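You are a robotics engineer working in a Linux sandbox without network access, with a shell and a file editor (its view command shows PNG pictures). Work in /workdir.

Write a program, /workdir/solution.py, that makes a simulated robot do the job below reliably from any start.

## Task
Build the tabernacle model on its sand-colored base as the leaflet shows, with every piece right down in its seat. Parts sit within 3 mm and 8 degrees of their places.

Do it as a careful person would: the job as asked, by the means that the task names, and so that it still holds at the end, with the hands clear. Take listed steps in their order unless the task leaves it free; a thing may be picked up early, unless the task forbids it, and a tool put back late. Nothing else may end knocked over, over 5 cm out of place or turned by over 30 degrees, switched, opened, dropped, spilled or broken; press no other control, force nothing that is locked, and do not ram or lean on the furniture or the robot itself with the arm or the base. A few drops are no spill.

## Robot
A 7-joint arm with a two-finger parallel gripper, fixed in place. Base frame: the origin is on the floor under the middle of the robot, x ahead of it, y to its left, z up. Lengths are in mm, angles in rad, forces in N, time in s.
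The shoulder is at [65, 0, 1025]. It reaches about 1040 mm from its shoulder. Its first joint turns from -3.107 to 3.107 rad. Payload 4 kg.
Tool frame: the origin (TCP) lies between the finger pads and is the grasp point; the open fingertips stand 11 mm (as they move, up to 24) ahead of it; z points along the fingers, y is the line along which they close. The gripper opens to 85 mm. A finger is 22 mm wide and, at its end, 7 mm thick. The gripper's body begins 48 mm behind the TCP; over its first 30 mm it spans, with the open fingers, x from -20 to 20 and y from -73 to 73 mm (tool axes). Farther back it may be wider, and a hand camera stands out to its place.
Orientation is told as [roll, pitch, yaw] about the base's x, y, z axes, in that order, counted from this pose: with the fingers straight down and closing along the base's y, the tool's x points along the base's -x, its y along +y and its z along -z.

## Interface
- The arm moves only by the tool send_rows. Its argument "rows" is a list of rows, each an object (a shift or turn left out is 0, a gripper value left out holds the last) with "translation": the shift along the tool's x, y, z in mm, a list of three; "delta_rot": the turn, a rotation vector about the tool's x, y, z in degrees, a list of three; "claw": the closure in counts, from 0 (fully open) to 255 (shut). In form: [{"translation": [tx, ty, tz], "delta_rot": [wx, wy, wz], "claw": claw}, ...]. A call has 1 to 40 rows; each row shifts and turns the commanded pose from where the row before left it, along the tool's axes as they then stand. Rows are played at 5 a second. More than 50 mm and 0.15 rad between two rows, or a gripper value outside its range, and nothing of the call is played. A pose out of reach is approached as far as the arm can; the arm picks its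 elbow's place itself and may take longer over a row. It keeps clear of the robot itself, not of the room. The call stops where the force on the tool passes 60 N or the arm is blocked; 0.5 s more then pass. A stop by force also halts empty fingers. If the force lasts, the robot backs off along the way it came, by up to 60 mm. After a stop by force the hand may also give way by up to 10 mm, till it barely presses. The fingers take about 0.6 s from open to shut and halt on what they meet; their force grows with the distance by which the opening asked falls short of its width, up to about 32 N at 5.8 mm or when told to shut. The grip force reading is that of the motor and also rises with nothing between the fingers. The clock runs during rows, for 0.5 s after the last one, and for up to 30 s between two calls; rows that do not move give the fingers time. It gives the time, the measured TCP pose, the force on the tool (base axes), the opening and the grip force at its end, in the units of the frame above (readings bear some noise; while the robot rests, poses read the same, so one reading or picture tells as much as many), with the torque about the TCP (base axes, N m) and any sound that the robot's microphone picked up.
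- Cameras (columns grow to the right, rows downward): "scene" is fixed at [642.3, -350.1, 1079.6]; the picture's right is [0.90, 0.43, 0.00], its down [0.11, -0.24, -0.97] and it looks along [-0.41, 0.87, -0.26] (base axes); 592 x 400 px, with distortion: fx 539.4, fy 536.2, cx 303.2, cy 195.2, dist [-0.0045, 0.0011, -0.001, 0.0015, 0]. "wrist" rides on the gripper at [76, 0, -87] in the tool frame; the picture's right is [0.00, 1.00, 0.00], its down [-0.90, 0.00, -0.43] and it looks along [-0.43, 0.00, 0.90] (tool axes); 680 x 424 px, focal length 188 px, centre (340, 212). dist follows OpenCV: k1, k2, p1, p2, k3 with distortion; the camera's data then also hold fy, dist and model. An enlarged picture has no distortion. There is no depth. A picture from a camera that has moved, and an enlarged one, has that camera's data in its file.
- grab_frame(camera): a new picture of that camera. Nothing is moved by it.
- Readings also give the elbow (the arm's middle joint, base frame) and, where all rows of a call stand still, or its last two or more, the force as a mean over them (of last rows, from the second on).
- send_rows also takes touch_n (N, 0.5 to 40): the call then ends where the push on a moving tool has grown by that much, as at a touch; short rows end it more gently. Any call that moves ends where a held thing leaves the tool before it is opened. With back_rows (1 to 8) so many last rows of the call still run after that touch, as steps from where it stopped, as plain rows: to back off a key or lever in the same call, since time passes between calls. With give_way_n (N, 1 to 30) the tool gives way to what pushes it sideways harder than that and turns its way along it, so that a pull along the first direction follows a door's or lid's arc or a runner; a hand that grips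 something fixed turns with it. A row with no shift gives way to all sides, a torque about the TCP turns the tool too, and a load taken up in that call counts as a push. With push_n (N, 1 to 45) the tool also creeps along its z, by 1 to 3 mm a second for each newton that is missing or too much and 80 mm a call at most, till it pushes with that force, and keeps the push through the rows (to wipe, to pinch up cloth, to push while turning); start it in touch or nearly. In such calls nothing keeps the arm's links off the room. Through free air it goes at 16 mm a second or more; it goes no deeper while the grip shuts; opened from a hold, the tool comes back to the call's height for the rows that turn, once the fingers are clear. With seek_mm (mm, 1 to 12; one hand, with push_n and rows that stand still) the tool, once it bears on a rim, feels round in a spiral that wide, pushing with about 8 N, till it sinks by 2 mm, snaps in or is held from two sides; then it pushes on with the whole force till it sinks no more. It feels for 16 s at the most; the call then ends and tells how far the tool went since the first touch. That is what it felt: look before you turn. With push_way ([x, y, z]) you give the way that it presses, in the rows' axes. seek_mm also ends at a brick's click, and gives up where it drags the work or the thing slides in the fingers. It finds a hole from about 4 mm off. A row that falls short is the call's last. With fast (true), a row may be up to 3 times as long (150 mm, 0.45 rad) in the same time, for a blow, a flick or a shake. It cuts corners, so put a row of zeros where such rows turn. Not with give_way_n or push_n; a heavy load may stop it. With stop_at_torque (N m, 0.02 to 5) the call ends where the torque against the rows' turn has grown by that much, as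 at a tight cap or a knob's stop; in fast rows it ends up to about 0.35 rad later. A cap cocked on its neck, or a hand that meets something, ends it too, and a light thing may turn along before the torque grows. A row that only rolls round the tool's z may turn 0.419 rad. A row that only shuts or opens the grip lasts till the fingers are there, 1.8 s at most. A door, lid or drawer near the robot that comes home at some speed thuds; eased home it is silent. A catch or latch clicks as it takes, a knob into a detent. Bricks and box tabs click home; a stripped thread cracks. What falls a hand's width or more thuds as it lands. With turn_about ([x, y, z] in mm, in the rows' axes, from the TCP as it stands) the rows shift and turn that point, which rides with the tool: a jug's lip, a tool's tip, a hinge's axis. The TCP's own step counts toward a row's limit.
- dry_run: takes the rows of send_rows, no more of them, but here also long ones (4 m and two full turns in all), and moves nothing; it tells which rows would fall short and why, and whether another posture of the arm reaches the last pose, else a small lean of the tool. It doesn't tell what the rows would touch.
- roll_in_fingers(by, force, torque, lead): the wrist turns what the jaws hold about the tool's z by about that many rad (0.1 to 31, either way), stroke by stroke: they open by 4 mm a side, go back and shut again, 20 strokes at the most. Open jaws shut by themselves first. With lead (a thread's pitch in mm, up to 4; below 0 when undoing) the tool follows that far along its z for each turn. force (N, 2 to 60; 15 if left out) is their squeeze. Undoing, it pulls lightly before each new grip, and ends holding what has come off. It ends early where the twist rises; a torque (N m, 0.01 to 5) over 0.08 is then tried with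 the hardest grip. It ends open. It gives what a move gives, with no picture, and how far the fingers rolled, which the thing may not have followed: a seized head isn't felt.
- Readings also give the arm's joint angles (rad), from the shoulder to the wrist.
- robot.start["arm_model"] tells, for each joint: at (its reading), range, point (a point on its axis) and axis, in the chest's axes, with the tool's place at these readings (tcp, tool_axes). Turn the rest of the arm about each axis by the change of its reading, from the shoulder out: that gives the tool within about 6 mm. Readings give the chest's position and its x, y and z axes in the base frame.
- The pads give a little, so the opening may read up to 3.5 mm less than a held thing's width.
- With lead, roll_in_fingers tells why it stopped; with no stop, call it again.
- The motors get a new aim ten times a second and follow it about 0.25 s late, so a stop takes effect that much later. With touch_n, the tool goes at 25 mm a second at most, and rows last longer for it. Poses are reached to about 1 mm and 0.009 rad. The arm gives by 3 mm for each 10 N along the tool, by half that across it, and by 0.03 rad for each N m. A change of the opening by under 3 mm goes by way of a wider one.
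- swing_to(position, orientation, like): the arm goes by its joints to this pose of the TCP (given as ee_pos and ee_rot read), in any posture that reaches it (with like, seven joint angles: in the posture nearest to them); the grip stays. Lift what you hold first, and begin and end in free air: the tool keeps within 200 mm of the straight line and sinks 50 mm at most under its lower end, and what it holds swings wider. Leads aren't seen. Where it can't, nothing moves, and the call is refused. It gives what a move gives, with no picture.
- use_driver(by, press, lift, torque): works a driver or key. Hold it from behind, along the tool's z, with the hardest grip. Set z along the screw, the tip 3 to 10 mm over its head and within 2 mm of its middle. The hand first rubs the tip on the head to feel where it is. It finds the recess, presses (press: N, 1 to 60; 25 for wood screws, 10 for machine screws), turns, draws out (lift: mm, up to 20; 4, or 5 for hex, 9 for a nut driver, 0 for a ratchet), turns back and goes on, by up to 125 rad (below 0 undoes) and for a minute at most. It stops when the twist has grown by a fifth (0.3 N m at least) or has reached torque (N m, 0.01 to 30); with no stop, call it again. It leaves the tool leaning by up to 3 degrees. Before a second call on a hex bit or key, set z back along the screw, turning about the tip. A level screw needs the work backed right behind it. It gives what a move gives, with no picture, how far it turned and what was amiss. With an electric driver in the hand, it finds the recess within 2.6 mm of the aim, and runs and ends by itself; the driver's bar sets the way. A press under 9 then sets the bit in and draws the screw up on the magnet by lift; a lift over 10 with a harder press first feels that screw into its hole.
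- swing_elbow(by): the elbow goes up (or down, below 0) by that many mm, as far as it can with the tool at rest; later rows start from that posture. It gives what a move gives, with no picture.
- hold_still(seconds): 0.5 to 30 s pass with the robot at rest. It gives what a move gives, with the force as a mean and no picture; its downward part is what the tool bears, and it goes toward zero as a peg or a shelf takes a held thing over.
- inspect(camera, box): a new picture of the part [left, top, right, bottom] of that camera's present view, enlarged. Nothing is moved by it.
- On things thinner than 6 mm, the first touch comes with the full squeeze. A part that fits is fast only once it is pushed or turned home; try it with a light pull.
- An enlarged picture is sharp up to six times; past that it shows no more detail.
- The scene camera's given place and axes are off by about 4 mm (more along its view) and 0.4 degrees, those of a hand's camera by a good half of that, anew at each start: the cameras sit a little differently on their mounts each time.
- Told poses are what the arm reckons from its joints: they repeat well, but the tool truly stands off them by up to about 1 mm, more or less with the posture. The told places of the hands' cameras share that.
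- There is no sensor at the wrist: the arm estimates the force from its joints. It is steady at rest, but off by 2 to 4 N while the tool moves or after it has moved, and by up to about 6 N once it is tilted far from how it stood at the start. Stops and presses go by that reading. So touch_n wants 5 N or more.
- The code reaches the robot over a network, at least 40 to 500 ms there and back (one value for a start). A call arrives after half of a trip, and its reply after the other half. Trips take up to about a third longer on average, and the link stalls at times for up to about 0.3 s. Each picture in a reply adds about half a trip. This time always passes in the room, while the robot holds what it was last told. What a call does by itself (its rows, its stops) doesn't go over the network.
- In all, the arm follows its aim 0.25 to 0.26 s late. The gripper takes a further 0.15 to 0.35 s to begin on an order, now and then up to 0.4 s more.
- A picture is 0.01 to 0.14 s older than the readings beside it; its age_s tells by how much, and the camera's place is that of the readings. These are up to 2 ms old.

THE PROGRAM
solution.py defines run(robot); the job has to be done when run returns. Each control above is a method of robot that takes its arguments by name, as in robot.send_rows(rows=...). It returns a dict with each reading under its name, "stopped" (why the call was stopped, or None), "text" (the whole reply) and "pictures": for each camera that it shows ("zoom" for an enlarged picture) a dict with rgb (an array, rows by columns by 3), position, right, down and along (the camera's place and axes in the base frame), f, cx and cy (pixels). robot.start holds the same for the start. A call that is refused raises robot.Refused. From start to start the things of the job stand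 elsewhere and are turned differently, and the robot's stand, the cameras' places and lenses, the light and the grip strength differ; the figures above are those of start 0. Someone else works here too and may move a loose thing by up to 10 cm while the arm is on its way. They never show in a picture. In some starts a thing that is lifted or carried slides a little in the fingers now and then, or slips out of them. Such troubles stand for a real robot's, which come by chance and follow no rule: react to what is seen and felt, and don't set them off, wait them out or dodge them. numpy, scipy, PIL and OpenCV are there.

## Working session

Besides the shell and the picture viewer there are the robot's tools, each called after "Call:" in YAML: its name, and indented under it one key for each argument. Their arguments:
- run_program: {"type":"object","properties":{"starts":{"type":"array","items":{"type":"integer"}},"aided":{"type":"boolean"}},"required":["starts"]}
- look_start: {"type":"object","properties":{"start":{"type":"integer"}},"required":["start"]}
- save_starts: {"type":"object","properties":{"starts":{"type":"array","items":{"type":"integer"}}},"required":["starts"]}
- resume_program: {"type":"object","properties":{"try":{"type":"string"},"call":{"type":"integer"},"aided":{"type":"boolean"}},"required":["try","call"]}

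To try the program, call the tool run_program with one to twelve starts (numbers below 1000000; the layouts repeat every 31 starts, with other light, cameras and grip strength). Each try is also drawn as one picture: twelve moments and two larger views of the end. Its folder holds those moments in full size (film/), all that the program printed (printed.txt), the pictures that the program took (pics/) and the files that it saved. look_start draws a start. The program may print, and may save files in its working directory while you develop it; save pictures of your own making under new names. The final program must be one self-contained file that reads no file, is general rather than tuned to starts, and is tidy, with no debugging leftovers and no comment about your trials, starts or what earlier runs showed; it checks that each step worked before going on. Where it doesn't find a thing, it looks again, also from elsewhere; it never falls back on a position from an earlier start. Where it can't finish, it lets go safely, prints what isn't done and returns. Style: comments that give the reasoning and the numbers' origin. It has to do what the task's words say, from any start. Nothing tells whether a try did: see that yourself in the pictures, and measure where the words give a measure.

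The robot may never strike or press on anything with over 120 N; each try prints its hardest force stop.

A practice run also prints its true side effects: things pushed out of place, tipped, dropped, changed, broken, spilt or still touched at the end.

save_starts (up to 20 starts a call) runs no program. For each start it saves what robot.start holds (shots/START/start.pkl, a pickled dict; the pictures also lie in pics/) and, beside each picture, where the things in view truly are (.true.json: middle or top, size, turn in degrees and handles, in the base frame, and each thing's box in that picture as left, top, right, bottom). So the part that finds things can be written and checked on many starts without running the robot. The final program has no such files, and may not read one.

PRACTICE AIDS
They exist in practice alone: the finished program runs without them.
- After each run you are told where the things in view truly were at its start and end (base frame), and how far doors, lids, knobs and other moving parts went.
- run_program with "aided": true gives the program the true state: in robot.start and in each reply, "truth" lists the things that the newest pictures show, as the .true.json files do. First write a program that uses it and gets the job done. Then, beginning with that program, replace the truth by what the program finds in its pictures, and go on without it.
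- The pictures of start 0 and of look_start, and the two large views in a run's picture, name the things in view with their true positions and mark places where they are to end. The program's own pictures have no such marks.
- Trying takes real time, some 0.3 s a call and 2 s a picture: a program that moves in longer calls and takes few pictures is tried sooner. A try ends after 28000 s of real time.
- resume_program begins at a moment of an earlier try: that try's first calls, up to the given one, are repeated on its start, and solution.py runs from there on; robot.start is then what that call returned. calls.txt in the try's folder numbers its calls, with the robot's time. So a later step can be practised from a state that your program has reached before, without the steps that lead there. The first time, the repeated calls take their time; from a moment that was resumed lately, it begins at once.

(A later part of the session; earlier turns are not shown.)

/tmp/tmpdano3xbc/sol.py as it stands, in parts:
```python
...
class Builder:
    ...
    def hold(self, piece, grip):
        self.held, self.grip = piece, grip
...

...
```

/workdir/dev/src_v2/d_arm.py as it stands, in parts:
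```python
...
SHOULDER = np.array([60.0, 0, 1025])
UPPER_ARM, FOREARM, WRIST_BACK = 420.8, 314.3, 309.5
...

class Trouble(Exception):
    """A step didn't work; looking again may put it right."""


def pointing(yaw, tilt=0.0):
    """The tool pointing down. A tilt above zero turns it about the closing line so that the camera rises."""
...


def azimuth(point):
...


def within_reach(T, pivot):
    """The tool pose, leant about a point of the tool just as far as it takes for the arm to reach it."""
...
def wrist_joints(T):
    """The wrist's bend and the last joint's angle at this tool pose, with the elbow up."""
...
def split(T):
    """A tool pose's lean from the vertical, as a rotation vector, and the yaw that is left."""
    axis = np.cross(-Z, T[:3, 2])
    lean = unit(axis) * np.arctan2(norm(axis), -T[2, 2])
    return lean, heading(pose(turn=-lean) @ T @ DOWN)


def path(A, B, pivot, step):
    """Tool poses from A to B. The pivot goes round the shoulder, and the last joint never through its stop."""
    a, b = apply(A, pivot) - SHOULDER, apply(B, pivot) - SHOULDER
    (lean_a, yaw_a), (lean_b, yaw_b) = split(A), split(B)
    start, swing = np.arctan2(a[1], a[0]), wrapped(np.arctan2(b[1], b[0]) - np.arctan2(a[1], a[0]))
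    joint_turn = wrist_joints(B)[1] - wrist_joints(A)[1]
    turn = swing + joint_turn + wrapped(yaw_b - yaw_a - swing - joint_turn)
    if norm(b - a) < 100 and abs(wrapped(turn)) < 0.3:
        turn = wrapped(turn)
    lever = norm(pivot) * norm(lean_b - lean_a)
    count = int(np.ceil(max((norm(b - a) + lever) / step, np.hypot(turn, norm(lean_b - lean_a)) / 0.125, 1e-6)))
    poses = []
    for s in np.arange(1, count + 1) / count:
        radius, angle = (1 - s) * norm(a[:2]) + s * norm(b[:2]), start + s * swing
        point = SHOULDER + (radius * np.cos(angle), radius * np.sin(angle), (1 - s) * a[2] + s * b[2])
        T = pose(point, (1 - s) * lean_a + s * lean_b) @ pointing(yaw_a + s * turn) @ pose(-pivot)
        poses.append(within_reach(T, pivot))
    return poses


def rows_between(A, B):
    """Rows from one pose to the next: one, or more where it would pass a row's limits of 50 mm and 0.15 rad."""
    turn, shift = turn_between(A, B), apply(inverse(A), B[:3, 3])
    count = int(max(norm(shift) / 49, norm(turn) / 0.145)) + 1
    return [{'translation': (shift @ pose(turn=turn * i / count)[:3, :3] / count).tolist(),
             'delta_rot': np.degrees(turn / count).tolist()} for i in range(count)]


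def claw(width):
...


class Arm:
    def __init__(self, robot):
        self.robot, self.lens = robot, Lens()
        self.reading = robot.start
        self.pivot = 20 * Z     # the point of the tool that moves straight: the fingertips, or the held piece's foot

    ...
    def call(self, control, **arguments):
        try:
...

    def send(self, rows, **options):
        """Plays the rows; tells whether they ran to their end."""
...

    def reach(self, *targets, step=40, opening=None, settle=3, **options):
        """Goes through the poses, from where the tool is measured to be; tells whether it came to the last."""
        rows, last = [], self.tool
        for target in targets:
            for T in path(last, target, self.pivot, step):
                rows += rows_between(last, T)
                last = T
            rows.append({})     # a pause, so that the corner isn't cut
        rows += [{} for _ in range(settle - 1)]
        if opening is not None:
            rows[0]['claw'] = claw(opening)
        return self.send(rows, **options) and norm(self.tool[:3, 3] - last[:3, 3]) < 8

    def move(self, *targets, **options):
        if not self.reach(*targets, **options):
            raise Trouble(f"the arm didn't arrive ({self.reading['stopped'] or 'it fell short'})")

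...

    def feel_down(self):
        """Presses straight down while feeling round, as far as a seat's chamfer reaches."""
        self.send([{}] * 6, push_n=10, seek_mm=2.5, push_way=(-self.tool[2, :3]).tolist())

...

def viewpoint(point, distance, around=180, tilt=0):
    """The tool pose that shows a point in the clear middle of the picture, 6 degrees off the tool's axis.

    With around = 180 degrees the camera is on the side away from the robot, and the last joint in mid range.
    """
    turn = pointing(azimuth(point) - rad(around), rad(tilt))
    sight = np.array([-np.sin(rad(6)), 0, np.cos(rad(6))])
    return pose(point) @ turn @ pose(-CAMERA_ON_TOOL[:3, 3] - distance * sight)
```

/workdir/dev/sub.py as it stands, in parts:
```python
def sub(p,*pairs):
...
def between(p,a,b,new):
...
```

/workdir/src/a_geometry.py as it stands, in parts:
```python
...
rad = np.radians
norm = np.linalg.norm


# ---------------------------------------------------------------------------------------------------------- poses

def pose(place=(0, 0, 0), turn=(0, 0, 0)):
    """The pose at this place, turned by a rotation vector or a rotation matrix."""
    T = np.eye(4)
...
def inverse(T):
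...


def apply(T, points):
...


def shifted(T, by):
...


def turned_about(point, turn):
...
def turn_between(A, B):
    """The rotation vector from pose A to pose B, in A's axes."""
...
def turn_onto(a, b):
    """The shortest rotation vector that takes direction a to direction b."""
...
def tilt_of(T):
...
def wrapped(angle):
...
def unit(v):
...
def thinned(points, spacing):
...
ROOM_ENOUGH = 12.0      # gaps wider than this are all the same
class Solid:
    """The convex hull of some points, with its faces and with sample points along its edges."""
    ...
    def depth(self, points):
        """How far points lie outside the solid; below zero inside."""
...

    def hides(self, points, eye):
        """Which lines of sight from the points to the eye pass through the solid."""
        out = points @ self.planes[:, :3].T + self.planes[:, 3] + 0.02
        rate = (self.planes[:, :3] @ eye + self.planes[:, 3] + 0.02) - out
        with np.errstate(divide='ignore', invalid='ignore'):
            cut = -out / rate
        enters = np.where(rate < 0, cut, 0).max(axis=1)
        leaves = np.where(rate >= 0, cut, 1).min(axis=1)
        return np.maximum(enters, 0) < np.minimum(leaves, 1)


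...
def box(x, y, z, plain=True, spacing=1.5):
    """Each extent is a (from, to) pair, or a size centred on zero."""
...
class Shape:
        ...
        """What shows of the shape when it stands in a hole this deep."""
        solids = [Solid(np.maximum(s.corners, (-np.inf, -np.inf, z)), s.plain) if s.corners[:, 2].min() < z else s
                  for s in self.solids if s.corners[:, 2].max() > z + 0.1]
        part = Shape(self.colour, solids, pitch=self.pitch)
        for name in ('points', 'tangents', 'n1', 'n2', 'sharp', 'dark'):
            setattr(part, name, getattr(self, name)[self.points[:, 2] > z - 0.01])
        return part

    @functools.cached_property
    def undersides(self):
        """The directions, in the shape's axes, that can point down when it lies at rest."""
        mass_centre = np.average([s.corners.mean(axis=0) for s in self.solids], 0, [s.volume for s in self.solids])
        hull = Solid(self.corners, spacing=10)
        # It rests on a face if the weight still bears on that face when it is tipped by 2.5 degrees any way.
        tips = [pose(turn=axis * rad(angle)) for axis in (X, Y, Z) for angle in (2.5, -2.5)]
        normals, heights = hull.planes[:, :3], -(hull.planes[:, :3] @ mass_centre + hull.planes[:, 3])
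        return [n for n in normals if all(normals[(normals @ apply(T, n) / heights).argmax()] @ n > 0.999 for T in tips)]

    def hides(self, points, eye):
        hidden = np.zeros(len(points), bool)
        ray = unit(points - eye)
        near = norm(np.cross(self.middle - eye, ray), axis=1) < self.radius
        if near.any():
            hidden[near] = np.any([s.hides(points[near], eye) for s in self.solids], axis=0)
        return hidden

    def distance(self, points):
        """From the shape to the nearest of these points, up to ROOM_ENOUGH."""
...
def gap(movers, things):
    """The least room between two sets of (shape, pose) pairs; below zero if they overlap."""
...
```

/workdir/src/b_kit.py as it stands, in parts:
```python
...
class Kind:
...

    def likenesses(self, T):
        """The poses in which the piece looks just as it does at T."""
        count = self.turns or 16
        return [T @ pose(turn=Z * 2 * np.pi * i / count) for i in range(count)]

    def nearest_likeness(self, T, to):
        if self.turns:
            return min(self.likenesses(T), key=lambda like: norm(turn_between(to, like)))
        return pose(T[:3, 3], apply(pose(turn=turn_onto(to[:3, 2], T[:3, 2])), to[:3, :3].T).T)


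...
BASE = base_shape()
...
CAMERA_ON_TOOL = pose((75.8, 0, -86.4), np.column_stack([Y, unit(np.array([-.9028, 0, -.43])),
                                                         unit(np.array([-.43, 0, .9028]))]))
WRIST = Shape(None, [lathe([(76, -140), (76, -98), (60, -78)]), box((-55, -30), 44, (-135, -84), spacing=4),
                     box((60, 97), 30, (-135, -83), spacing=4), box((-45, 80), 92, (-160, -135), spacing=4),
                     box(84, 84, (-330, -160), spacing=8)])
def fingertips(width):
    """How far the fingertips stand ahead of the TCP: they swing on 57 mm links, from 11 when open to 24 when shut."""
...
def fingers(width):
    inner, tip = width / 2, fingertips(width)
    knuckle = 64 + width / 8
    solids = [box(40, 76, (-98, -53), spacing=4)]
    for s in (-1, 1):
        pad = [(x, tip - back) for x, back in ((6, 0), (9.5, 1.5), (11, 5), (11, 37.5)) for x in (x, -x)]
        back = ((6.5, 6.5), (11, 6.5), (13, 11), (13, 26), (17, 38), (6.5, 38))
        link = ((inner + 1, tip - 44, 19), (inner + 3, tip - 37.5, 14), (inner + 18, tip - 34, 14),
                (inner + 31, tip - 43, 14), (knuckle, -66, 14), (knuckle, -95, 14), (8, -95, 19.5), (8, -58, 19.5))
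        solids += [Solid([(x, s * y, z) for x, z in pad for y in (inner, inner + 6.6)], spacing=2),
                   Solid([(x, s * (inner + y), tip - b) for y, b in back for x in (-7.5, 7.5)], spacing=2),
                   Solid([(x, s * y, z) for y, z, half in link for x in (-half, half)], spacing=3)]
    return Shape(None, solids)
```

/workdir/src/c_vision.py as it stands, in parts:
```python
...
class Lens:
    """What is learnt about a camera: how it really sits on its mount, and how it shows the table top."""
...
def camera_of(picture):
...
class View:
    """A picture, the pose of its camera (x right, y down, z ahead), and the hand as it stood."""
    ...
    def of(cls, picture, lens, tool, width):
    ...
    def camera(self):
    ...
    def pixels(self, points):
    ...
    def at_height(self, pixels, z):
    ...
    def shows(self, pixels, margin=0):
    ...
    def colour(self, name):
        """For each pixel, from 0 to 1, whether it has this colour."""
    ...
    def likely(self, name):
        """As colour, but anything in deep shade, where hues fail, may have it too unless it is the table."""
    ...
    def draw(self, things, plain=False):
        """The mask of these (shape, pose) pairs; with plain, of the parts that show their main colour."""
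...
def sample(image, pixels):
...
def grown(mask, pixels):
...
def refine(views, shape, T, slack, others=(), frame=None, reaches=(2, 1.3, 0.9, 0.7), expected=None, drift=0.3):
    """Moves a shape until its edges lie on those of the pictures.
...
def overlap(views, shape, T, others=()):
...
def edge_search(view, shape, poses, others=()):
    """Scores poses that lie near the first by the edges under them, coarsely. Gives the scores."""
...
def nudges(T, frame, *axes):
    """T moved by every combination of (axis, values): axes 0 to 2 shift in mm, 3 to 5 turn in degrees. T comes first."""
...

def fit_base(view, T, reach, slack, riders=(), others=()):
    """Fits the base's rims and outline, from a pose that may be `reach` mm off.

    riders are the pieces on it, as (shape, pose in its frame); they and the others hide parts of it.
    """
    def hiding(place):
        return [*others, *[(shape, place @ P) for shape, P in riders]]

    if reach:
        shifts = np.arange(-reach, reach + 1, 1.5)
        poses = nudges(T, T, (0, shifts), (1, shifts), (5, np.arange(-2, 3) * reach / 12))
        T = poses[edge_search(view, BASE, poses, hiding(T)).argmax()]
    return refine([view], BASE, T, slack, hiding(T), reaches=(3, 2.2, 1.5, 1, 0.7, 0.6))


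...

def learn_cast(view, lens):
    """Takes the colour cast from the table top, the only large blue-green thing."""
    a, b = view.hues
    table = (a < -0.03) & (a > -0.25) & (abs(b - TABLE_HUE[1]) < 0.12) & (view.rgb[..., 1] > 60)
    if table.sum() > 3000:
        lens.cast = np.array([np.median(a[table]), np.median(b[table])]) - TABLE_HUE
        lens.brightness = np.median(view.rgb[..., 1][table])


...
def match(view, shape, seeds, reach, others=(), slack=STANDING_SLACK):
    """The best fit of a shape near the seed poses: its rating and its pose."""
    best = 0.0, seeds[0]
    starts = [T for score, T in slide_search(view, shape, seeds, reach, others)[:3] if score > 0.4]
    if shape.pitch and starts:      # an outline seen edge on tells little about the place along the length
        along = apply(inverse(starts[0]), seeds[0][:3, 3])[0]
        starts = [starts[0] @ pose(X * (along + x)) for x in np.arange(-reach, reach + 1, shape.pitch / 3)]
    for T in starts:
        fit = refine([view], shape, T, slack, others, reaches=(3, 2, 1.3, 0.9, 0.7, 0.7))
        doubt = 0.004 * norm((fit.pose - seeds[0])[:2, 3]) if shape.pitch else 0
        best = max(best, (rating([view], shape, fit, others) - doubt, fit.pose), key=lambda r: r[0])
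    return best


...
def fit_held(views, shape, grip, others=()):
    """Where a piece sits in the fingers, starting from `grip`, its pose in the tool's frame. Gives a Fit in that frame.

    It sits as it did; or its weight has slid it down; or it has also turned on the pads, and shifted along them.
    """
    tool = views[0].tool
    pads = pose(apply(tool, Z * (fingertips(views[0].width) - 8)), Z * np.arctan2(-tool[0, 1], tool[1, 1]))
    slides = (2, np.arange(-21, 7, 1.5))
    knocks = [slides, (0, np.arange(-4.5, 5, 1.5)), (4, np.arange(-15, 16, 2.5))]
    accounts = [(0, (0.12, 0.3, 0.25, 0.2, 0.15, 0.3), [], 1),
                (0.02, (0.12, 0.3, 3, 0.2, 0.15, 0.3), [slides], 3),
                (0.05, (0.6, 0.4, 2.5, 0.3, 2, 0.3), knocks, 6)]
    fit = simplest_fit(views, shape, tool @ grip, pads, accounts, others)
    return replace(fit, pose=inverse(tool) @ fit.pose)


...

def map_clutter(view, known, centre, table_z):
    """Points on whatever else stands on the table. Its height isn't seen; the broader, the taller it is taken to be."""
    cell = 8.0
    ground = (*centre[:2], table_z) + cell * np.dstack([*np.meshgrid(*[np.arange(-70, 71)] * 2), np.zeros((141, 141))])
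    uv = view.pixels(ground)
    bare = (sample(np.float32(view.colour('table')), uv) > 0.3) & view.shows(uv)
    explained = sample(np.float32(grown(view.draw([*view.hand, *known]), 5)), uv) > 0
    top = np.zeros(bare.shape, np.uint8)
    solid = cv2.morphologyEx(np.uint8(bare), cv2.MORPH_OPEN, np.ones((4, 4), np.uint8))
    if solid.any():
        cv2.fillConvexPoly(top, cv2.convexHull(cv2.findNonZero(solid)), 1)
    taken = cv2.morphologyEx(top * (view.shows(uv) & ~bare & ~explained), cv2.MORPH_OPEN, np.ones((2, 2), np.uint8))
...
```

```bash
cd /workdir/dev && cat > e2.py <<'EOF'
from sub import *
between('src/a_geometry.py','''        """The directions, in the shape's axes, that can''','''    def hides(self, points, eye):
        hidden = np.zeros''','''        """The directions, in the shape's axes, that can point down at rest; each with the angle at which it tips."""
        mass_centre = np.average([s.corners.mean(axis=0) for s in self.solids], 0, [s.volume for s in self.solids])
        planes = Solid(self.corners, spacing=10).planes
        # The weight bears on that face of the hull which a plumb line from the centre of mass meets first.
        nearness = planes[:, :3] / -(planes[:, :3] @ mass_centre + planes[:, 3])[:, None]
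        tipping = [np.arcsin(unit(near - nearness[planes[:, :3] @ n < 0.9999]) @ n).min()
                   for n, near in zip(planes[:, :3], nearness)]
        return [(n, angle) for n, angle in zip(planes[:, :3], np.degrees(tipping)) if angle > 2]

''')
sub('src/b_kit.py',
('''        pad = [(x, tip - back) for x, back in ((6, 0), (9.5, 1.5), (11, 5), (11, 37.5)) for x in (x, -x)]
''',''),
('''[Solid([(x, s * y, z) for x, z in pad for y in (inner, inner + 6.6)], spacing=2),''','''[box(22, (s * inner, s * (inner + 6.6)), (tip - 37.5, tip), spacing=2),'''),
('''    def likenesses(self, T):''','''    @functools.cached_property
    def undersides(self):
        """The shape's undersides, one of each set that look alike, the steadiest first."""
        distinct = []
        for down, tipping in sorted(self.shape.undersides, key=lambda u: -u[1]):
            down = down if self.turns else np.array([norm(down[:2]), 0, down[2]])
            if all(apply(T, down) @ other < 0.995 for other, _ in distinct for T in self.likenesses(pose())):
                distinct.append((down, tipping))
        return distinct

    def likenesses(self, T):'''),
('''        return pose(T[:3, 3], apply(pose(turn=turn_onto(to[:3, 2], T[:3, 2])), to[:3, :3].T).T)''',
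 '''        return pose(T[:3, 3], turn_onto(to[:3, 2], T[:3, 2])) @ pose(turn=to[:3, :3])'''),
)

# ---------------- vision
sub('src/c_vision.py',
('''def learn_cast(view, lens):''','''def register(view, base):
    """Corrects a fixed camera's pose so that it shows the base where that is known to be; tells whether it does."""
    facing = pose(base[:3, 3], view.camera[:3, :3])
    shifts = np.arange(-22.0, 23)       # three times what 4 mm and 0.4 degrees come to at a metre
    poses = nudges(base, facing, (0, shifts), (1, shifts))
    fit = refine([view], BASE, poses[edge_search(view, BASE, poses).argmax()], (5, 5, 6, 0.4, 0.4, 0.4), (), facing,
                 BASE_REACHES)
    view.lens.mount = inverse(view.told) @ base @ inverse(fit.pose) @ view.camera
    return fit.support > 0.35


def learn_cast(view, lens):'''),
('''def fit_base(view, T, reach,''','''BASE_REACHES = (3, 2.2, 1.5, 1, 0.7, 0.6)


def fit_base(view, T, reach,'''),
('''reaches=(3, 2.2, 1.5, 1, 0.7, 0.6))''','''reaches=BASE_REACHES)'''),
('''    if shape.pitch and starts:      # an outline seen edge on tells little about the place along the length
''','''    pitch = shape.pitch if tilt_of(seeds[0]) < 10 else 0
    if pitch and starts:            # an outline seen edge on tells little about the place along the length
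'''),
('''np.arange(-reach, reach + 1, shape.pitch / 3)]''','''np.arange(-reach, reach + 1, pitch / 3)]'''),
('''[:2, 3]) if shape.pitch else 0''','''[:2, 3]) if pitch else 0'''),
)
between('src/c_vision.py','def map_clutter(',None,'''def evidence(views, colour, points, others):
    """From -1 to 1, how far the pictures agree that a thing of this colour, not one of the others, is at each point."""
    votes = []
    for view in views:
        bare = np.maximum(view.colour('table'), view.colour('sand'))
        vote = np.where(view.draw([*view.hand, *others]), 0.3, np.maximum(view.likely(colour), 0.2) - 1.2 * bare)
        uv = view.pixels(points)
        votes.append(np.where(view.shows(uv), sample(np.float32(vote), uv), 0.3))
    return (np.min(votes, axis=0) + np.mean(votes, axis=0)) / 2


def likely_poses(views, shape, spot, table_z, others, walkers=3000):
    """Poses near a spot, any way up, that put a shape where the pictures have its colour; the best first.

    Many poses start at random and climb by chance steps, through a volume of evidence that is less and less blurred.
    """
    cell, half = 2.0, round(shape.radius / 2 + 22)
    origin = np.array([*spot[:2] - half * cell, table_z - 3 * cell])
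    grid = origin + cell * np.moveaxis(np.indices((2 * half, 2 * half, 64)), 0, -1)
    volume = evidence(views, shape.colour, grid.reshape(-1, 64, 3), others).reshape(grid.shape[:3])
    volume[grid[..., 2] < table_z - 1] = -1
    seeds = grid[volume > 0.5]
    if len(seeds) < 20:
        return []
    chance = np.random.default_rng(0)
    surface = chance.dirichlet(np.full(3, 0.5), 2000)[:, None] @ chance.choice(shape.points, (2000, 3))
    surface = surface[np.min([s.depth(surface[:, 0]) for s in shape.solids], axis=0) < 0, 0]
    marks = np.r_[chance.choice(surface, 40), chance.choice(shape.points, 60)] - shape.middle
    places, turns = chance.choice(seeds, walkers), Rotation.random(walkers, chance).as_matrix()

    def rate(field, places, turns):
        cells = np.rint((marks @ turns.transpose(0, 2, 1) + places[:, None] - origin) / cell).astype(int)
        return field.ravel()[np.ravel_multi_index(np.moveaxis(cells, -1, 0), field.shape, 'clip')].mean(axis=1)

    for blur in (5, 2.5, 1):
        field = gaussian_filter(volume, blur / cell)
        scores = rate(field, places, turns)
        for _ in range(40):
            stride = blur * chance.exponential(size=(walkers, 1))
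            tried = (places + stride * chance.normal(size=(walkers, 3)) / 2,
                     Rotation.from_rotvec(stride * chance.normal(size=(walkers, 3)) / shape.radius).as_matrix() @ turns)
            new = rate(field, *tried)
            better = new > scores
            places[better], turns[better], scores[better] = tried[0][better], tried[1][better], new[better]
    return [pose(places[i], turns[i]) @ pose(-shape.middle) for i in np.argsort(-scores)[:walkers // 3]]


def levelled(kind, T, limit):
    """T turned about the piece's middle onto the underside that is within `limit` degrees of level, if there is one."""
    downs = [like[:3, :3] @ down for down, _ in kind.undersides for like in kind.likenesses(T)]
    turn = turn_onto(min(downs, key=lambda down: down[2]), -Z)
    return turned_about(apply(T, kind.shape.middle), turn) @ T if norm(turn) < rad(limit) else None


def spun_level(kind, T):
    """For a round piece, the likeness whose y is level."""
    if kind.turns or abs(T[2, 2]) > 0.999:
        return T
    return T @ pose(turn=Z * np.arctan2(-T[2, 1], -T[2, 0]))


def fit_anyhow(views, kind, spot, table_z, others):
    """The best account of a piece near a spot, any way up: its rating, its pose, and the shape that shows of it."""
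    def fitted(shape, T, slack, handicap):
        frame = pose(apply(T, shape.middle))
        fit = refine(views, shape, T, slack, others, frame, (4, 3, 2, 1.4, 1, 0.7), drift=0.7)
        return np.sqrt(fit.support) * overlap(views, shape, fit.pose, others) - handicap, fit.pose, shape

    starts = []
    for T in likely_poses(views, kind.shape, spot, table_z, others):
        if len(starts) < 30 and all(
                norm(apply(T, kind.shape.middle) - apply(S, kind.shape.middle)) > 6 or
                norm(turn_between(S, kind.nearest_likeness(T, S))) > rad(20) for S in starts):
            starts.append(T)
    # A piece mostly comes to lie flat; one that leans on something has to be borne out better.
    accounts = sorted((fitted(kind.shape, T, (4, 4, 4, 10, 10, 10), 0.04) for T in starts), key=lambda a: -a[0])
    for _, T, _ in accounts[:6]:
        accounts.append(fitted(kind.shape, T, (4, 4, 4, 10, 10, 10), 0.04))
        T = levelled(kind, spun_level(kind, accounts[-1][1]), 8)
        if T is not None:
            shapes = [kind.shape, kind.seated] if tilt_of(T) < 1 else [kind.shape]
            accounts += [fitted(shape, T, (3, 3, 3, 0.1, 0.1, 6), 0) for shape in shapes]
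    score, T, shape = max(accounts, key=lambda a: a[0], default=(0, pose(), kind.shape))
    return score, spun_level(kind, T), shape


@dataclass
class Table:
    z: float
    clutter: np.ndarray     # points on whatever else stands on it; their heights are guessed
    rim: np.ndarray         # the lines round its top, as far as that was seen

    def inset(self, points):
        """How far points lie from its edge."""
        return -(points[..., :2] @ self.rim[:, :2].T + self.rim[:, 2]).max(axis=-1)


def map_table(view, known, table_z):
    """Maps the table from a wide picture. The broader an unknown thing on it, the taller it is taken to be."""
    cell = 8.0
    ground = view.at_height(view.centre, table_z) + \\
        cell * np.dstack([*np.meshgrid(*[np.arange(-90, 91)] * 2), np.zeros((181, 181))])
    uv = view.pixels(ground)
    bare = (sample(np.float32(view.colour('table')), uv) > 0.3) & view.shows(uv)
    explained = sample(np.float32(grown(view.draw([*view.hand, *known]), 5)), uv) > 0
    solid = cv2.morphologyEx(np.uint8(bare), cv2.MORPH_OPEN, np.ones((4, 4), np.uint8))
    if solid.sum() < 100:
        raise Trouble("the table isn't in sight")
    top = cv2.fillConvexPoly(np.zeros_like(solid), cv2.convexHull(cv2.findNonZero(solid)), 1)
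    taken = cv2.morphologyEx(top * (view.shows(uv) & ~bare & ~explained), cv2.MORPH_OPEN, np.ones((2, 2), np.uint8))
    height = 45 + 1.5 * cell * cv2.distanceTransform(taken, cv2.DIST_L2, 3)
    clutter = np.concatenate([(ground + share * height[..., None] * Z)[taken > 0] for share in (0.4, 0.7, 1)])
    return Table(table_z, clutter, ConvexHull(ground[solid > 0, :2]).equations)
''')

# ---------------- arm
sub('src/d_arm.py',
('''class Trouble(Exception):
    """A step didn't work; looking again may put it right."""


''',''),
('''    axis = np.cross(-Z, T[:3, 2])
    lean = unit(axis) * np.arctan2(norm(axis), -T[2, 2])
''','''    lean = turn_onto(-Z, T[:3, 2])
'''),
('''        self.robot, self.lens = robot, Lens()
''','''        self.robot, self.lenses = robot, {'wrist': Lens(), 'scene': Lens()}
'''),
)
sub('src/a_geometry.py',('''norm = np.linalg.norm

''','''norm = np.linalg.norm


class Trouble(Exception):
    """A step didn't work; looking again may put it right."""

'''))
between('src/d_arm.py','def path(A, B','def rows_between','''def turning(A, B, pivot):
    """How the tool turns from pose A to pose B without taking the last joint through its stop.

    Gives its attitude as a function of the share of the way, the change of yaw, and the change of lean.
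    """
    (lean_a, yaw_a), (lean_b, yaw_b) = split(A), split(B)
    swing = wrapped(azimuth(apply(B, pivot)) - azimuth(apply(A, pivot)))
    joint_turn = wrist_joints(B)[1] - wrist_joints(A)[1]
    turn = swing + joint_turn + wrapped(yaw_b - yaw_a - swing - joint_turn)
    if norm(apply(B - A, pivot)) < 100 and abs(wrapped(turn)) < 0.3:
        turn = wrapped(turn)
    return lambda s: pose(turn=(1 - s) * lean_a + s * lean_b) @ pointing(yaw_a + s * turn), turn, norm(lean_b - lean_a)


def path(A, B, pivot, step):
    """Tool poses from A to B, on which the pivot goes round the shoulder."""
    attitude, turn, lean = turning(A, B, pivot)
    a, b = apply(A, pivot) - SHOULDER, apply(B, pivot) - SHOULDER
    start, swing = np.arctan2(a[1], a[0]), wrapped(np.arctan2(b[1], b[0]) - np.arctan2(a[1], a[0]))
    count = int(np.ceil(max((norm(b - a) + norm(pivot) * lean) / step, np.hypot(turn, lean) / 0.125, 1e-6)))
    poses = []
    for s in np.arange(1, count + 1) / count:
        radius, angle = (1 - s) * norm(a[:2]) + s * norm(b[:2]), start + s * swing
        point = SHOULDER + (radius * np.cos(angle), radius * np.sin(angle), (1 - s) * a[2] + s * b[2])
        poses.append(within_reach(pose(point) @ attitude(s) @ pose(-pivot), pivot))
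    return poses


''')
between('src/d_arm.py','    def reach(self, *targets','    def move(self','''    def reach(self, *targets, step=40, opening=None, settle=3, halts=True, **options):
        """Goes through the poses, from where the tool is measured to be; tells whether it came to the last.

        With halts it waits a row at each, so that the corner isn't cut.
        """
        rows, last = [], self.tool
        for target in targets:
            for T in path(last, target, self.pivot, step):
                rows += rows_between(last, T)
                last = T
            rows += [{}] * halts
        rows += [{}] * (settle - halts)
        if opening is not None:
            rows[0]['claw'] = claw(opening)
        return self.send(rows, **options) and norm(self.tool[:3, 3] - last[:3, 3]) < 8

''')
between('src/d_arm.py','    def feel_down(self)','def viewpoint','''    def wiggle(self):
        """Presses down lightly while going round in small circles, which frees a piece that sticks on a chamfer."""
        middle = shifted(self.tool, -1.8 * Z)       # the arm gives by 1.8 mm at 6 N
        foot = apply(middle, self.pivot)
        self.reach(middle, *[shifted(turned_about(foot, Z * rad(0.7) * np.sin(2 * a)) @ middle,
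                                     radius * np.array([np.cos(a), np.sin(a), 0]))
                             for radius in (0.7, 1.4) for a in np.arange(10) * np.pi / 5], middle, halts=False)

    def set_opening(self, width):
        self.send([{'claw': claw(width)}, {}, {}])

    def look(self, points=None, zoom=1.0, camera='wrist'):
        """A camera's picture, enlarged up to `zoom` times as long as it still shows all the points."""
        wide, lens = self.robot.start['pictures'][camera], self.lenses[camera]
        size = np.array(wide['rgb'].shape[1::-1])
        middle = size / 2
        if points is not None:
            told = self.tool @ CAMERA_ON_TOOL if camera == 'wrist' else camera_of(wide)
            local = apply(inverse(told @ lens.mount), np.reshape(points, (-1, 3)))
            uv = np.clip((wide['cx'], wide['cy']) + wide['f'] * local[:, :2] / np.maximum(local[:, 2:], 1), 0, size)
            zoom = max(1, min(zoom, *(size / (np.ptp(uv, axis=0) + 14))))
            middle = np.clip((uv.min(axis=0) + uv.max(axis=0)) / 2, size / zoom / 2, size - size / zoom / 2)
        part = np.round([*(middle - size / zoom / 2), *(middle + size / zoom / 2)]).astype(int)
        self.call('inspect', camera=camera, box=part.tolist())
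        picture = self.reading['pictures']['zoom']
        tool = camera_of(picture) @ inverse(CAMERA_ON_TOOL) if camera == 'wrist' else self.tool
        return View.of(picture, lens, tool, self.width)


''')
EOF
python3 e2.py && cat > /workdir/src/e_plan.py <<'EOF'


# ----------------------------------------------------------------------------------------------- choosing a grip

FOOT_POINT = 5 * Z      # of a piece: halfway down its seat, where it pivots if it is leant
LEAN_LIMIT = 6.0        # degrees; 0.6 mm of play a side over a seat's 10 mm depth allows 6.8
PLAY_TO_TAKE, PLAY_TO_LEAVE = 6.0, 3.5      # between each pad and the piece, before the grip and after it


@dataclass
class Surroundings:
    things: list            # (shape, pose) of all that is known
    table: Table

    def room(self, movers):
        return min(gap(movers, self.things), lowest(movers) - self.table.z)

    def crowding(self, movers):
        """A mild cost for coming near the clutter."""
        return sum(ROOM_ENOUGH - shape.distance(apply(inverse(T), self.table.clutter)) for shape, T in movers) / 10


def lowest(things):
    return min((shape.corners @ T[2, :3]).min() + T[2, 3] for shape, T in things)


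def hand_at(T, opening):
    return [(fingers(round(opening)), T), (WRIST, T)]


@dataclass
class Grip:
    width: float
    piece: np.ndarray       # the piece's pose in the tool's frame
    cost: float

    @property
    def pivot(self):
        return apply(self.piece, FOOT_POINT)

    @property
    def centre(self):
        """The point of the piece that lies between the pads."""
        return apply(inverse(self.piece), Z * (fingertips(self.width) - 8))

    def tool_for(self, T):
        return T @ inverse(self.piece)

    def stance(self, T, back=0.0):
        """The tool's pose at a piece that is at T, or drawn back from it: upwards, but along the pads."""
        tool = self.tool_for(T)
        return shifted(within_reach(tool, self.pivot), back * unit(Z - tool[:3, 1] * tool[2, 1]))

    def opening(self, T, play):
        """The opening that leaves this play at both pads, also where the hand has to lean and the piece doesn't."""
        aside = apply(inverse(self.tool_for(T)) @ self.stance(T), Z * fingertips(self.width))[1]
        return min(85, self.width + 2 * (play + abs(aside)))


@functools.lru_cache(None)
def grips_of(kind):
    """The ways to hold an upright piece. Straight down is best; a tilt gains reach, or room beside a neighbour.

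    A piece that is held off its middle turns when it slides.
    """
    grips = []
    for rank, (width, turn, height) in enumerate(kind.grips):
        for slide, tilt in itertools.product(kind.slides, (0, 10, -10, 20, -20, 30, -30, 38, 45, -45)):
            # The pads turn about a point 8 mm behind their ends, and their corners stay above `height`.
            centre = height + 8 * np.cos(rad(tilt)) + 11 * abs(np.sin(rad(tilt)))
            tool = pose(turn=Z * rad(turn)) @ pose((slide, 0, centre)) @ pointing(0, rad(tilt)) @ \
                pose(Z * (8 - fingertips(width)))
            cost = 0.6 * rank + 0.5 * np.sqrt(abs(slide)) + (0.06 if tilt > 0 else -0.12) * tilt
            grips.append(Grip(width, inverse(tool), cost))
    return sorted(grips, key=lambda grip: grip.cost)


@functools.lru_cache(None)
def holds_of(kind):
    """The ways to hold a piece that lies any way up: from all round each closing line.

    The more of the pads bears on it the better, but of a piece that lies flat only their corners get hold.
    """
    spots = [(0, 8, 0), (0, 3, 1), (5, 4, 1.5), (-5, 4, 1.5), (8.5, 2.3, 3), (-8.5, 2.3, 3)]    # across, back, cost
    holds = [replace(grip, cost=grip.cost / 4) for grip in grips_of(kind)]
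    for rank, (width, line, centre) in enumerate(kind.holds):
        for side, angle, (x, back, cost) in itertools.product((1, -1) if line[2] else (1,), range(0, 360, 15), spots):
            tool = pose(centre, turn_onto(Y, side * line)) @ pose(turn=Y * rad(angle)) @ \
                pose((-x, 0, back - fingertips(width)))
            if gap(hand_at(tool, width + 2), [(kind.shape, pose())]) > 0.3:
                holds.append(Grip(width, inverse(tool), cost + 0.5 * rank + 0.05 * abs(centre[0])))
    return holds


def stance_cost(kind, grip, T, play, around, bound):
    """What speaks against the hand standing at a piece that is at T; infinite if it can't, or if over the bound."""
    wanted = grip.tool_for(T)
    slant = 180 - tilt_of(wanted)
    if slant > 62 or lowest(hand_at(wanted, grip.width)) < around.table.z + 0.2:
        return np.inf
    tool = grip.stance(T)
    lean = np.degrees(norm(turn_between(wanted, tool)))
    bend, last_joint = wrist_joints(tool)
    # The last joint stops at 3.05 and the wrist at 2.04; the elbow's swivel, which the arm picks, takes some of that.
    # The elbow's stop keeps the wrist 230 mm from the shoulder.
    if lean > LEAN_LIMIT or abs(last_joint) > 2.65 or bend > 1.85 or norm(apply(tool, -WRIST_BACK * Z) - SHOULDER) < 280:
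        return np.inf
    cost = lean + 4 * max(0.0, lean - 3) + 0.15 * abs(last_joint) + 0.2 * max(0.0, slant - 45)
    cost += 8 * max(0.0, 0.5 - bend) * (slant > 8) + 6 * max(0.0, bend - 1.5)       # a straight wrist has to spin
    if cost >= bound:
        return np.inf
    opening = grip.opening(T, play)
    room = ROOM_ENOUGH
    for back in (0, 15, 35):
        hand = hand_at(grip.stance(T, back), opening)
        room = min(room, around.room(hand))
        if room < 0.5 or (slant > 8 and gap(hand, [(kind.shape, T)]) < 0.5):
            return np.inf
    sights = apply(T, kind.shape.points[::12]) + 15 * Z
    eye = apply(tool, CAMERA_ON_TOOL[:3, 3])
    hidden = np.any([shape.hides(apply(inverse(P), sights), apply(inverse(P), eye)) for shape, P in around.things], 0)
    tightness = 0.08 * max(0.0, 9 - room) ** 2 + 6 * max(0.0, 2 - room)
    return cost + tightness + 5 * hidden.mean() + around.crowding(hand_at(tool, opening)) * (1 + (slant / 15) ** 2)


def best_stance(kind, grip, T, play, around, bound=np.inf):
    """The least cost among the piece's likenesses at T, and that likeness."""
    best = bound, None
    for like in kind.likenesses(T):
        cost = stance_cost(kind, grip, like, play, around, best[0])
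        if cost < best[0]:
            best = cost, like
    return best


@dataclass
class Plan:
    grip: Grip
    start: np.ndarray       # the piece's pose where it is taken
    goal: np.ndarray
    cost: float
    staging: bool = False   # the goal is a place on the table, from which the piece is taken anew


def plan_transfer(kind, start, goal, around):
    """The best grip that suits both ends, or None."""
    best = None
    for grip in grips_of(kind) if tilt_of(start) < 25 else []:
        bound = (best.cost if best else np.inf) - grip.cost
        if bound <= 0:
            break
        taking, at_start = best_stance(kind, grip, start, PLAY_TO_TAKE, around, bound)
        if at_start is not None:
            leaving, at_goal = best_stance(kind, grip, goal, PLAY_TO_LEAVE, around, bound - taking)
            if at_goal is not None:
                best = Plan(grip, at_start, at_goal, grip.cost + taking + leaving)
    return best


class Relief:
    """A map of how high things stand over the table round a place, each made broader by a margin."""
    cell, size = 3.0, 500

    def __init__(self, around, centre, margin):
        self.origin = centre[:2] - self.cell * self.size / 2
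        heights = np.zeros((self.size, self.size), np.float32)
        solids = [apply(T, solid.corners) for shape, T in around.things for solid in shape.solids]
        solids += list(around.table.clutter[:, None] + [(4, 4, 0), (4, -4, 0), (-4, -4, 0), (-4, 4, 0)])
        for points in sorted(solids, key=lambda points: points[:, 2].max()):
            cells = np.int32(np.rint((points[:, 1::-1] - self.origin[::-1]) / self.cell))
            cv2.fillConvexPoly(heights, cv2.convexHull(cells), points[:, 2].max() - around.table.z)
        self.heights = grown(heights, round(margin / self.cell))

    def at(self, points):
        cells = ((points[..., :2] - self.origin) / self.cell + 0.5).astype(int).clip(0, self.size - 1)
        return self.heights[cells[..., 0], cells[..., 1]]


def free_places(near, around, count=2):
    """Places on the table that are far from all things and from its edge, and where the hand can tilt every way."""
    relief = Relief(around, near, 0)
    places = relief.origin + relief.cell * np.moveaxis(np.indices(relief.heights.shape), 0, -1)
    clear = relief.cell * cv2.distanceTransform(np.uint8(relief.heights == 0), cv2.DIST_L2, 5)
    merit = np.minimum(clear, 90) + 0.6 * np.minimum(around.table.inset(places), 130) - \
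        0.15 * abs(norm(places - SHOULDER[:2], axis=-1) - 520) - 0.04 * norm(places - near[:2], axis=-1)
    for _ in range(count):
        place = places.reshape(-1, 2)[merit.argmax()]
        merit[norm(places - place, axis=-1) < 100] = -np.inf
        yield place


def stages_for(kind, near, around):
    """The poses in which a piece can be set down on the table, each with a cost for how easily it would tip."""
    for place, (down, tipping) in itertools.product(free_places(near, around), kind.undersides):
        for yaw in range(0, 360 // (1 if down[2] > -0.99 else kind.turns or 360), 30):
            T = pose(turn=Z * rad(yaw)) @ pose(turn=turn_onto(down, -Z)) @ pose(-kind.shape.middle)
            T = shifted(T, (*place, around.table.z - lowest([(kind.shape, T)])))
            if around.room([(kind.shape, shifted(T, Z * ROOM_ENOUGH))]) > 10:
                yield T, 12 / tipping


def plan_regrasp(kind, start, goal, around):
    """For a piece that no grip takes to its goal: the first of up to three moves after which one does; or None.

    Each move sets it down on the table; taken with the hand tilted one way and left with it tilted the other, it
    has made a quarter turn.
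    """
    holds, stages = holds_of(kind), list(stages_for(kind, apply(start, kind.shape.middle), around))
    if not stages:
        return None
    stances = [[best_stance(kind, grip, T, PLAY_TO_TAKE, around) for grip in holds] for T, _ in [(start, 0), *stages]]
    costs = np.array([[cost for cost, _ in row] for row in stances])
    taking, leaving = costs + [grip.cost + 10 for grip in holds], costs[1:] + [[cost] for _, cost in stages]
    finals = [plan_transfer(kind, T, goal, around) for T, _ in stages]
    remaining = np.array([plan.cost if plan else np.inf for plan in finals])
    for _ in range(2):
        remaining = np.minimum(remaining, (taking[1:] + (leaving + remaining[:, None]).min(axis=0)).min(axis=1))
    total = taking[0] + leaving + remaining[:, None]
    i, j = np.unravel_index(total.argmin(), total.shape)
    return Plan(holds[j], stances[0][j][1], stances[i + 1][j][1], total[i, j], True) if total[i, j] < np.inf else None


# ---------------------------------------------------------------------------------------------- choosing a route

CLEARANCE = 14          # under a carried piece, which may slide down in the fingers by a centimetre


def low_route(start, end, grip, shape, around, floor):
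    """Tool poses that carry a piece from one pose to about over another, no lower than `floor` over the table.

    A piece that falls from high up bounces off the table or into the model, so the route goes round things rather
    than over them and keeps from the table's edge. It has two corners, a stretch on which the hand turns, and an
    end that may lie a little aside; these are drawn by chance, ever closer round the best so far.
    """
    pivot, table = grip.pivot, around.table
    a, b = apply(start, pivot), apply(end, pivot)
    attitude, turn, lean = turning(start, end, pivot)
    attitudes = np.array([attitude(s)[:3, :3] for s in np.linspace(0, 1, 65)])
    body = np.concatenate([thinned(apply(grip.piece, shape.points), 6), thinned(fingers(round(grip.width)).points, 11),
                           thinned(WRIST.points, 25)]) - pivot
    bodies = body @ attitudes.transpose(0, 2, 1)
    close, wide = (Relief(around, a, margin) for margin in (6, 18))
    farthest = max(norm((p - SHOULDER)[:2]) for p in (a, b)) + 10

    def course(choice, count):
        """The pivot's places, the shares of the turn, and how many rows each step takes at 10 mm or 0.1 rad a row."""
        corners = np.array([a[:2], choice[0:2], choice[2:4], b[:2] + choice[4:6].clip(-6, 6)])
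        s = np.linspace(0, 3, count)
        places = np.column_stack([np.interp(s, range(4), c) for c in corners.T])
        first, last = np.sort(choice[6:8].clip(0, 2.7))
        shares = ((s - first) / (last + 0.3 - first)).clip(0, 1)
        rows = np.maximum(norm(np.diff(places, axis=0), axis=1) / 10, np.diff(shares) * np.hypot(turn, lean) / 0.1)
        return places, shares, np.r_[0, rows + 1e-6]

    def heights(relief, places, shares):
        offsets = bodies[np.rint(shares * 64).astype(int)]
        return (np.maximum(relief.at(places[:, None] + offsets[..., :2]) + CLEARANCE, floor) - offsets[..., 2]).max(1)

    def cost(choice):
        places, shares, rows = course(choice, 46)
        height = heights(close, places, shares)
        fall = 0.8 * height + 0.2 * heights(wide, places, shares)
        radial = places - SHOULDER[:2]
        joint = wrist_joints(start)[1] + shares * turn - wrapped(np.arctan2(*radial.T[::-1]) - azimuth(a))
        hazard = np.maximum(0, 110 - table.inset(places)) / 25 + np.maximum(0, norm(radial, axis=1) - farthest) + \
            100 * np.maximum(0, abs(joint) - 2.8)
        return (rows + abs(np.gradient(height)) / 12) @ (fall ** 1.5 * (1 + hazard)) + \
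            height[-1] ** 1.5 * (3 + 0.1 * norm(choice[4:6]))

    chance = np.random.default_rng(0)
    choices = [np.r_[(2 * a + b)[:2] / 3, (a + 2 * b)[:2] / 3, 0, 0, 0, 3]]
    rated = []
    for spread in (1, 1, 0.6, 0.4, 0.25, 0.15, 0.1):
        rated = sorted(rated + [(cost(choice), choice) for choice in choices], key=lambda r: r[0])[:5]
        choices = [choice + spread * chance.normal(size=8) * (130, 130, 130, 130, 8, 8, 1.5, 1.5) *
                   (chance.random(8) < 0.6) for _, choice in rated for _ in range(200 // len(rated))]

    places, shares, rows = course(rated[0][1], 900)
    stops = np.searchsorted(np.cumsum(rows), np.linspace(0, rows.sum() - 1e-7, 2 * int(rows.sum()) + 3))
    places, shares = places[stops], shares[stops]
    height = maximum_filter1d(heights(close, places, shares), 5)[::2]       # a row early, as the arm cuts corners
    steps = np.arange(len(height))
    height = (height - 14 * abs(steps[:, None] - steps)).max(axis=1)        # and by 14 mm a row at most
    return [pose((*place, table.z + z)) @ attitude(share) @ pose(-pivot)
            for place, z, share in zip(places[::2], height, shares[::2])]
EOF
```

```text
(no output)
```

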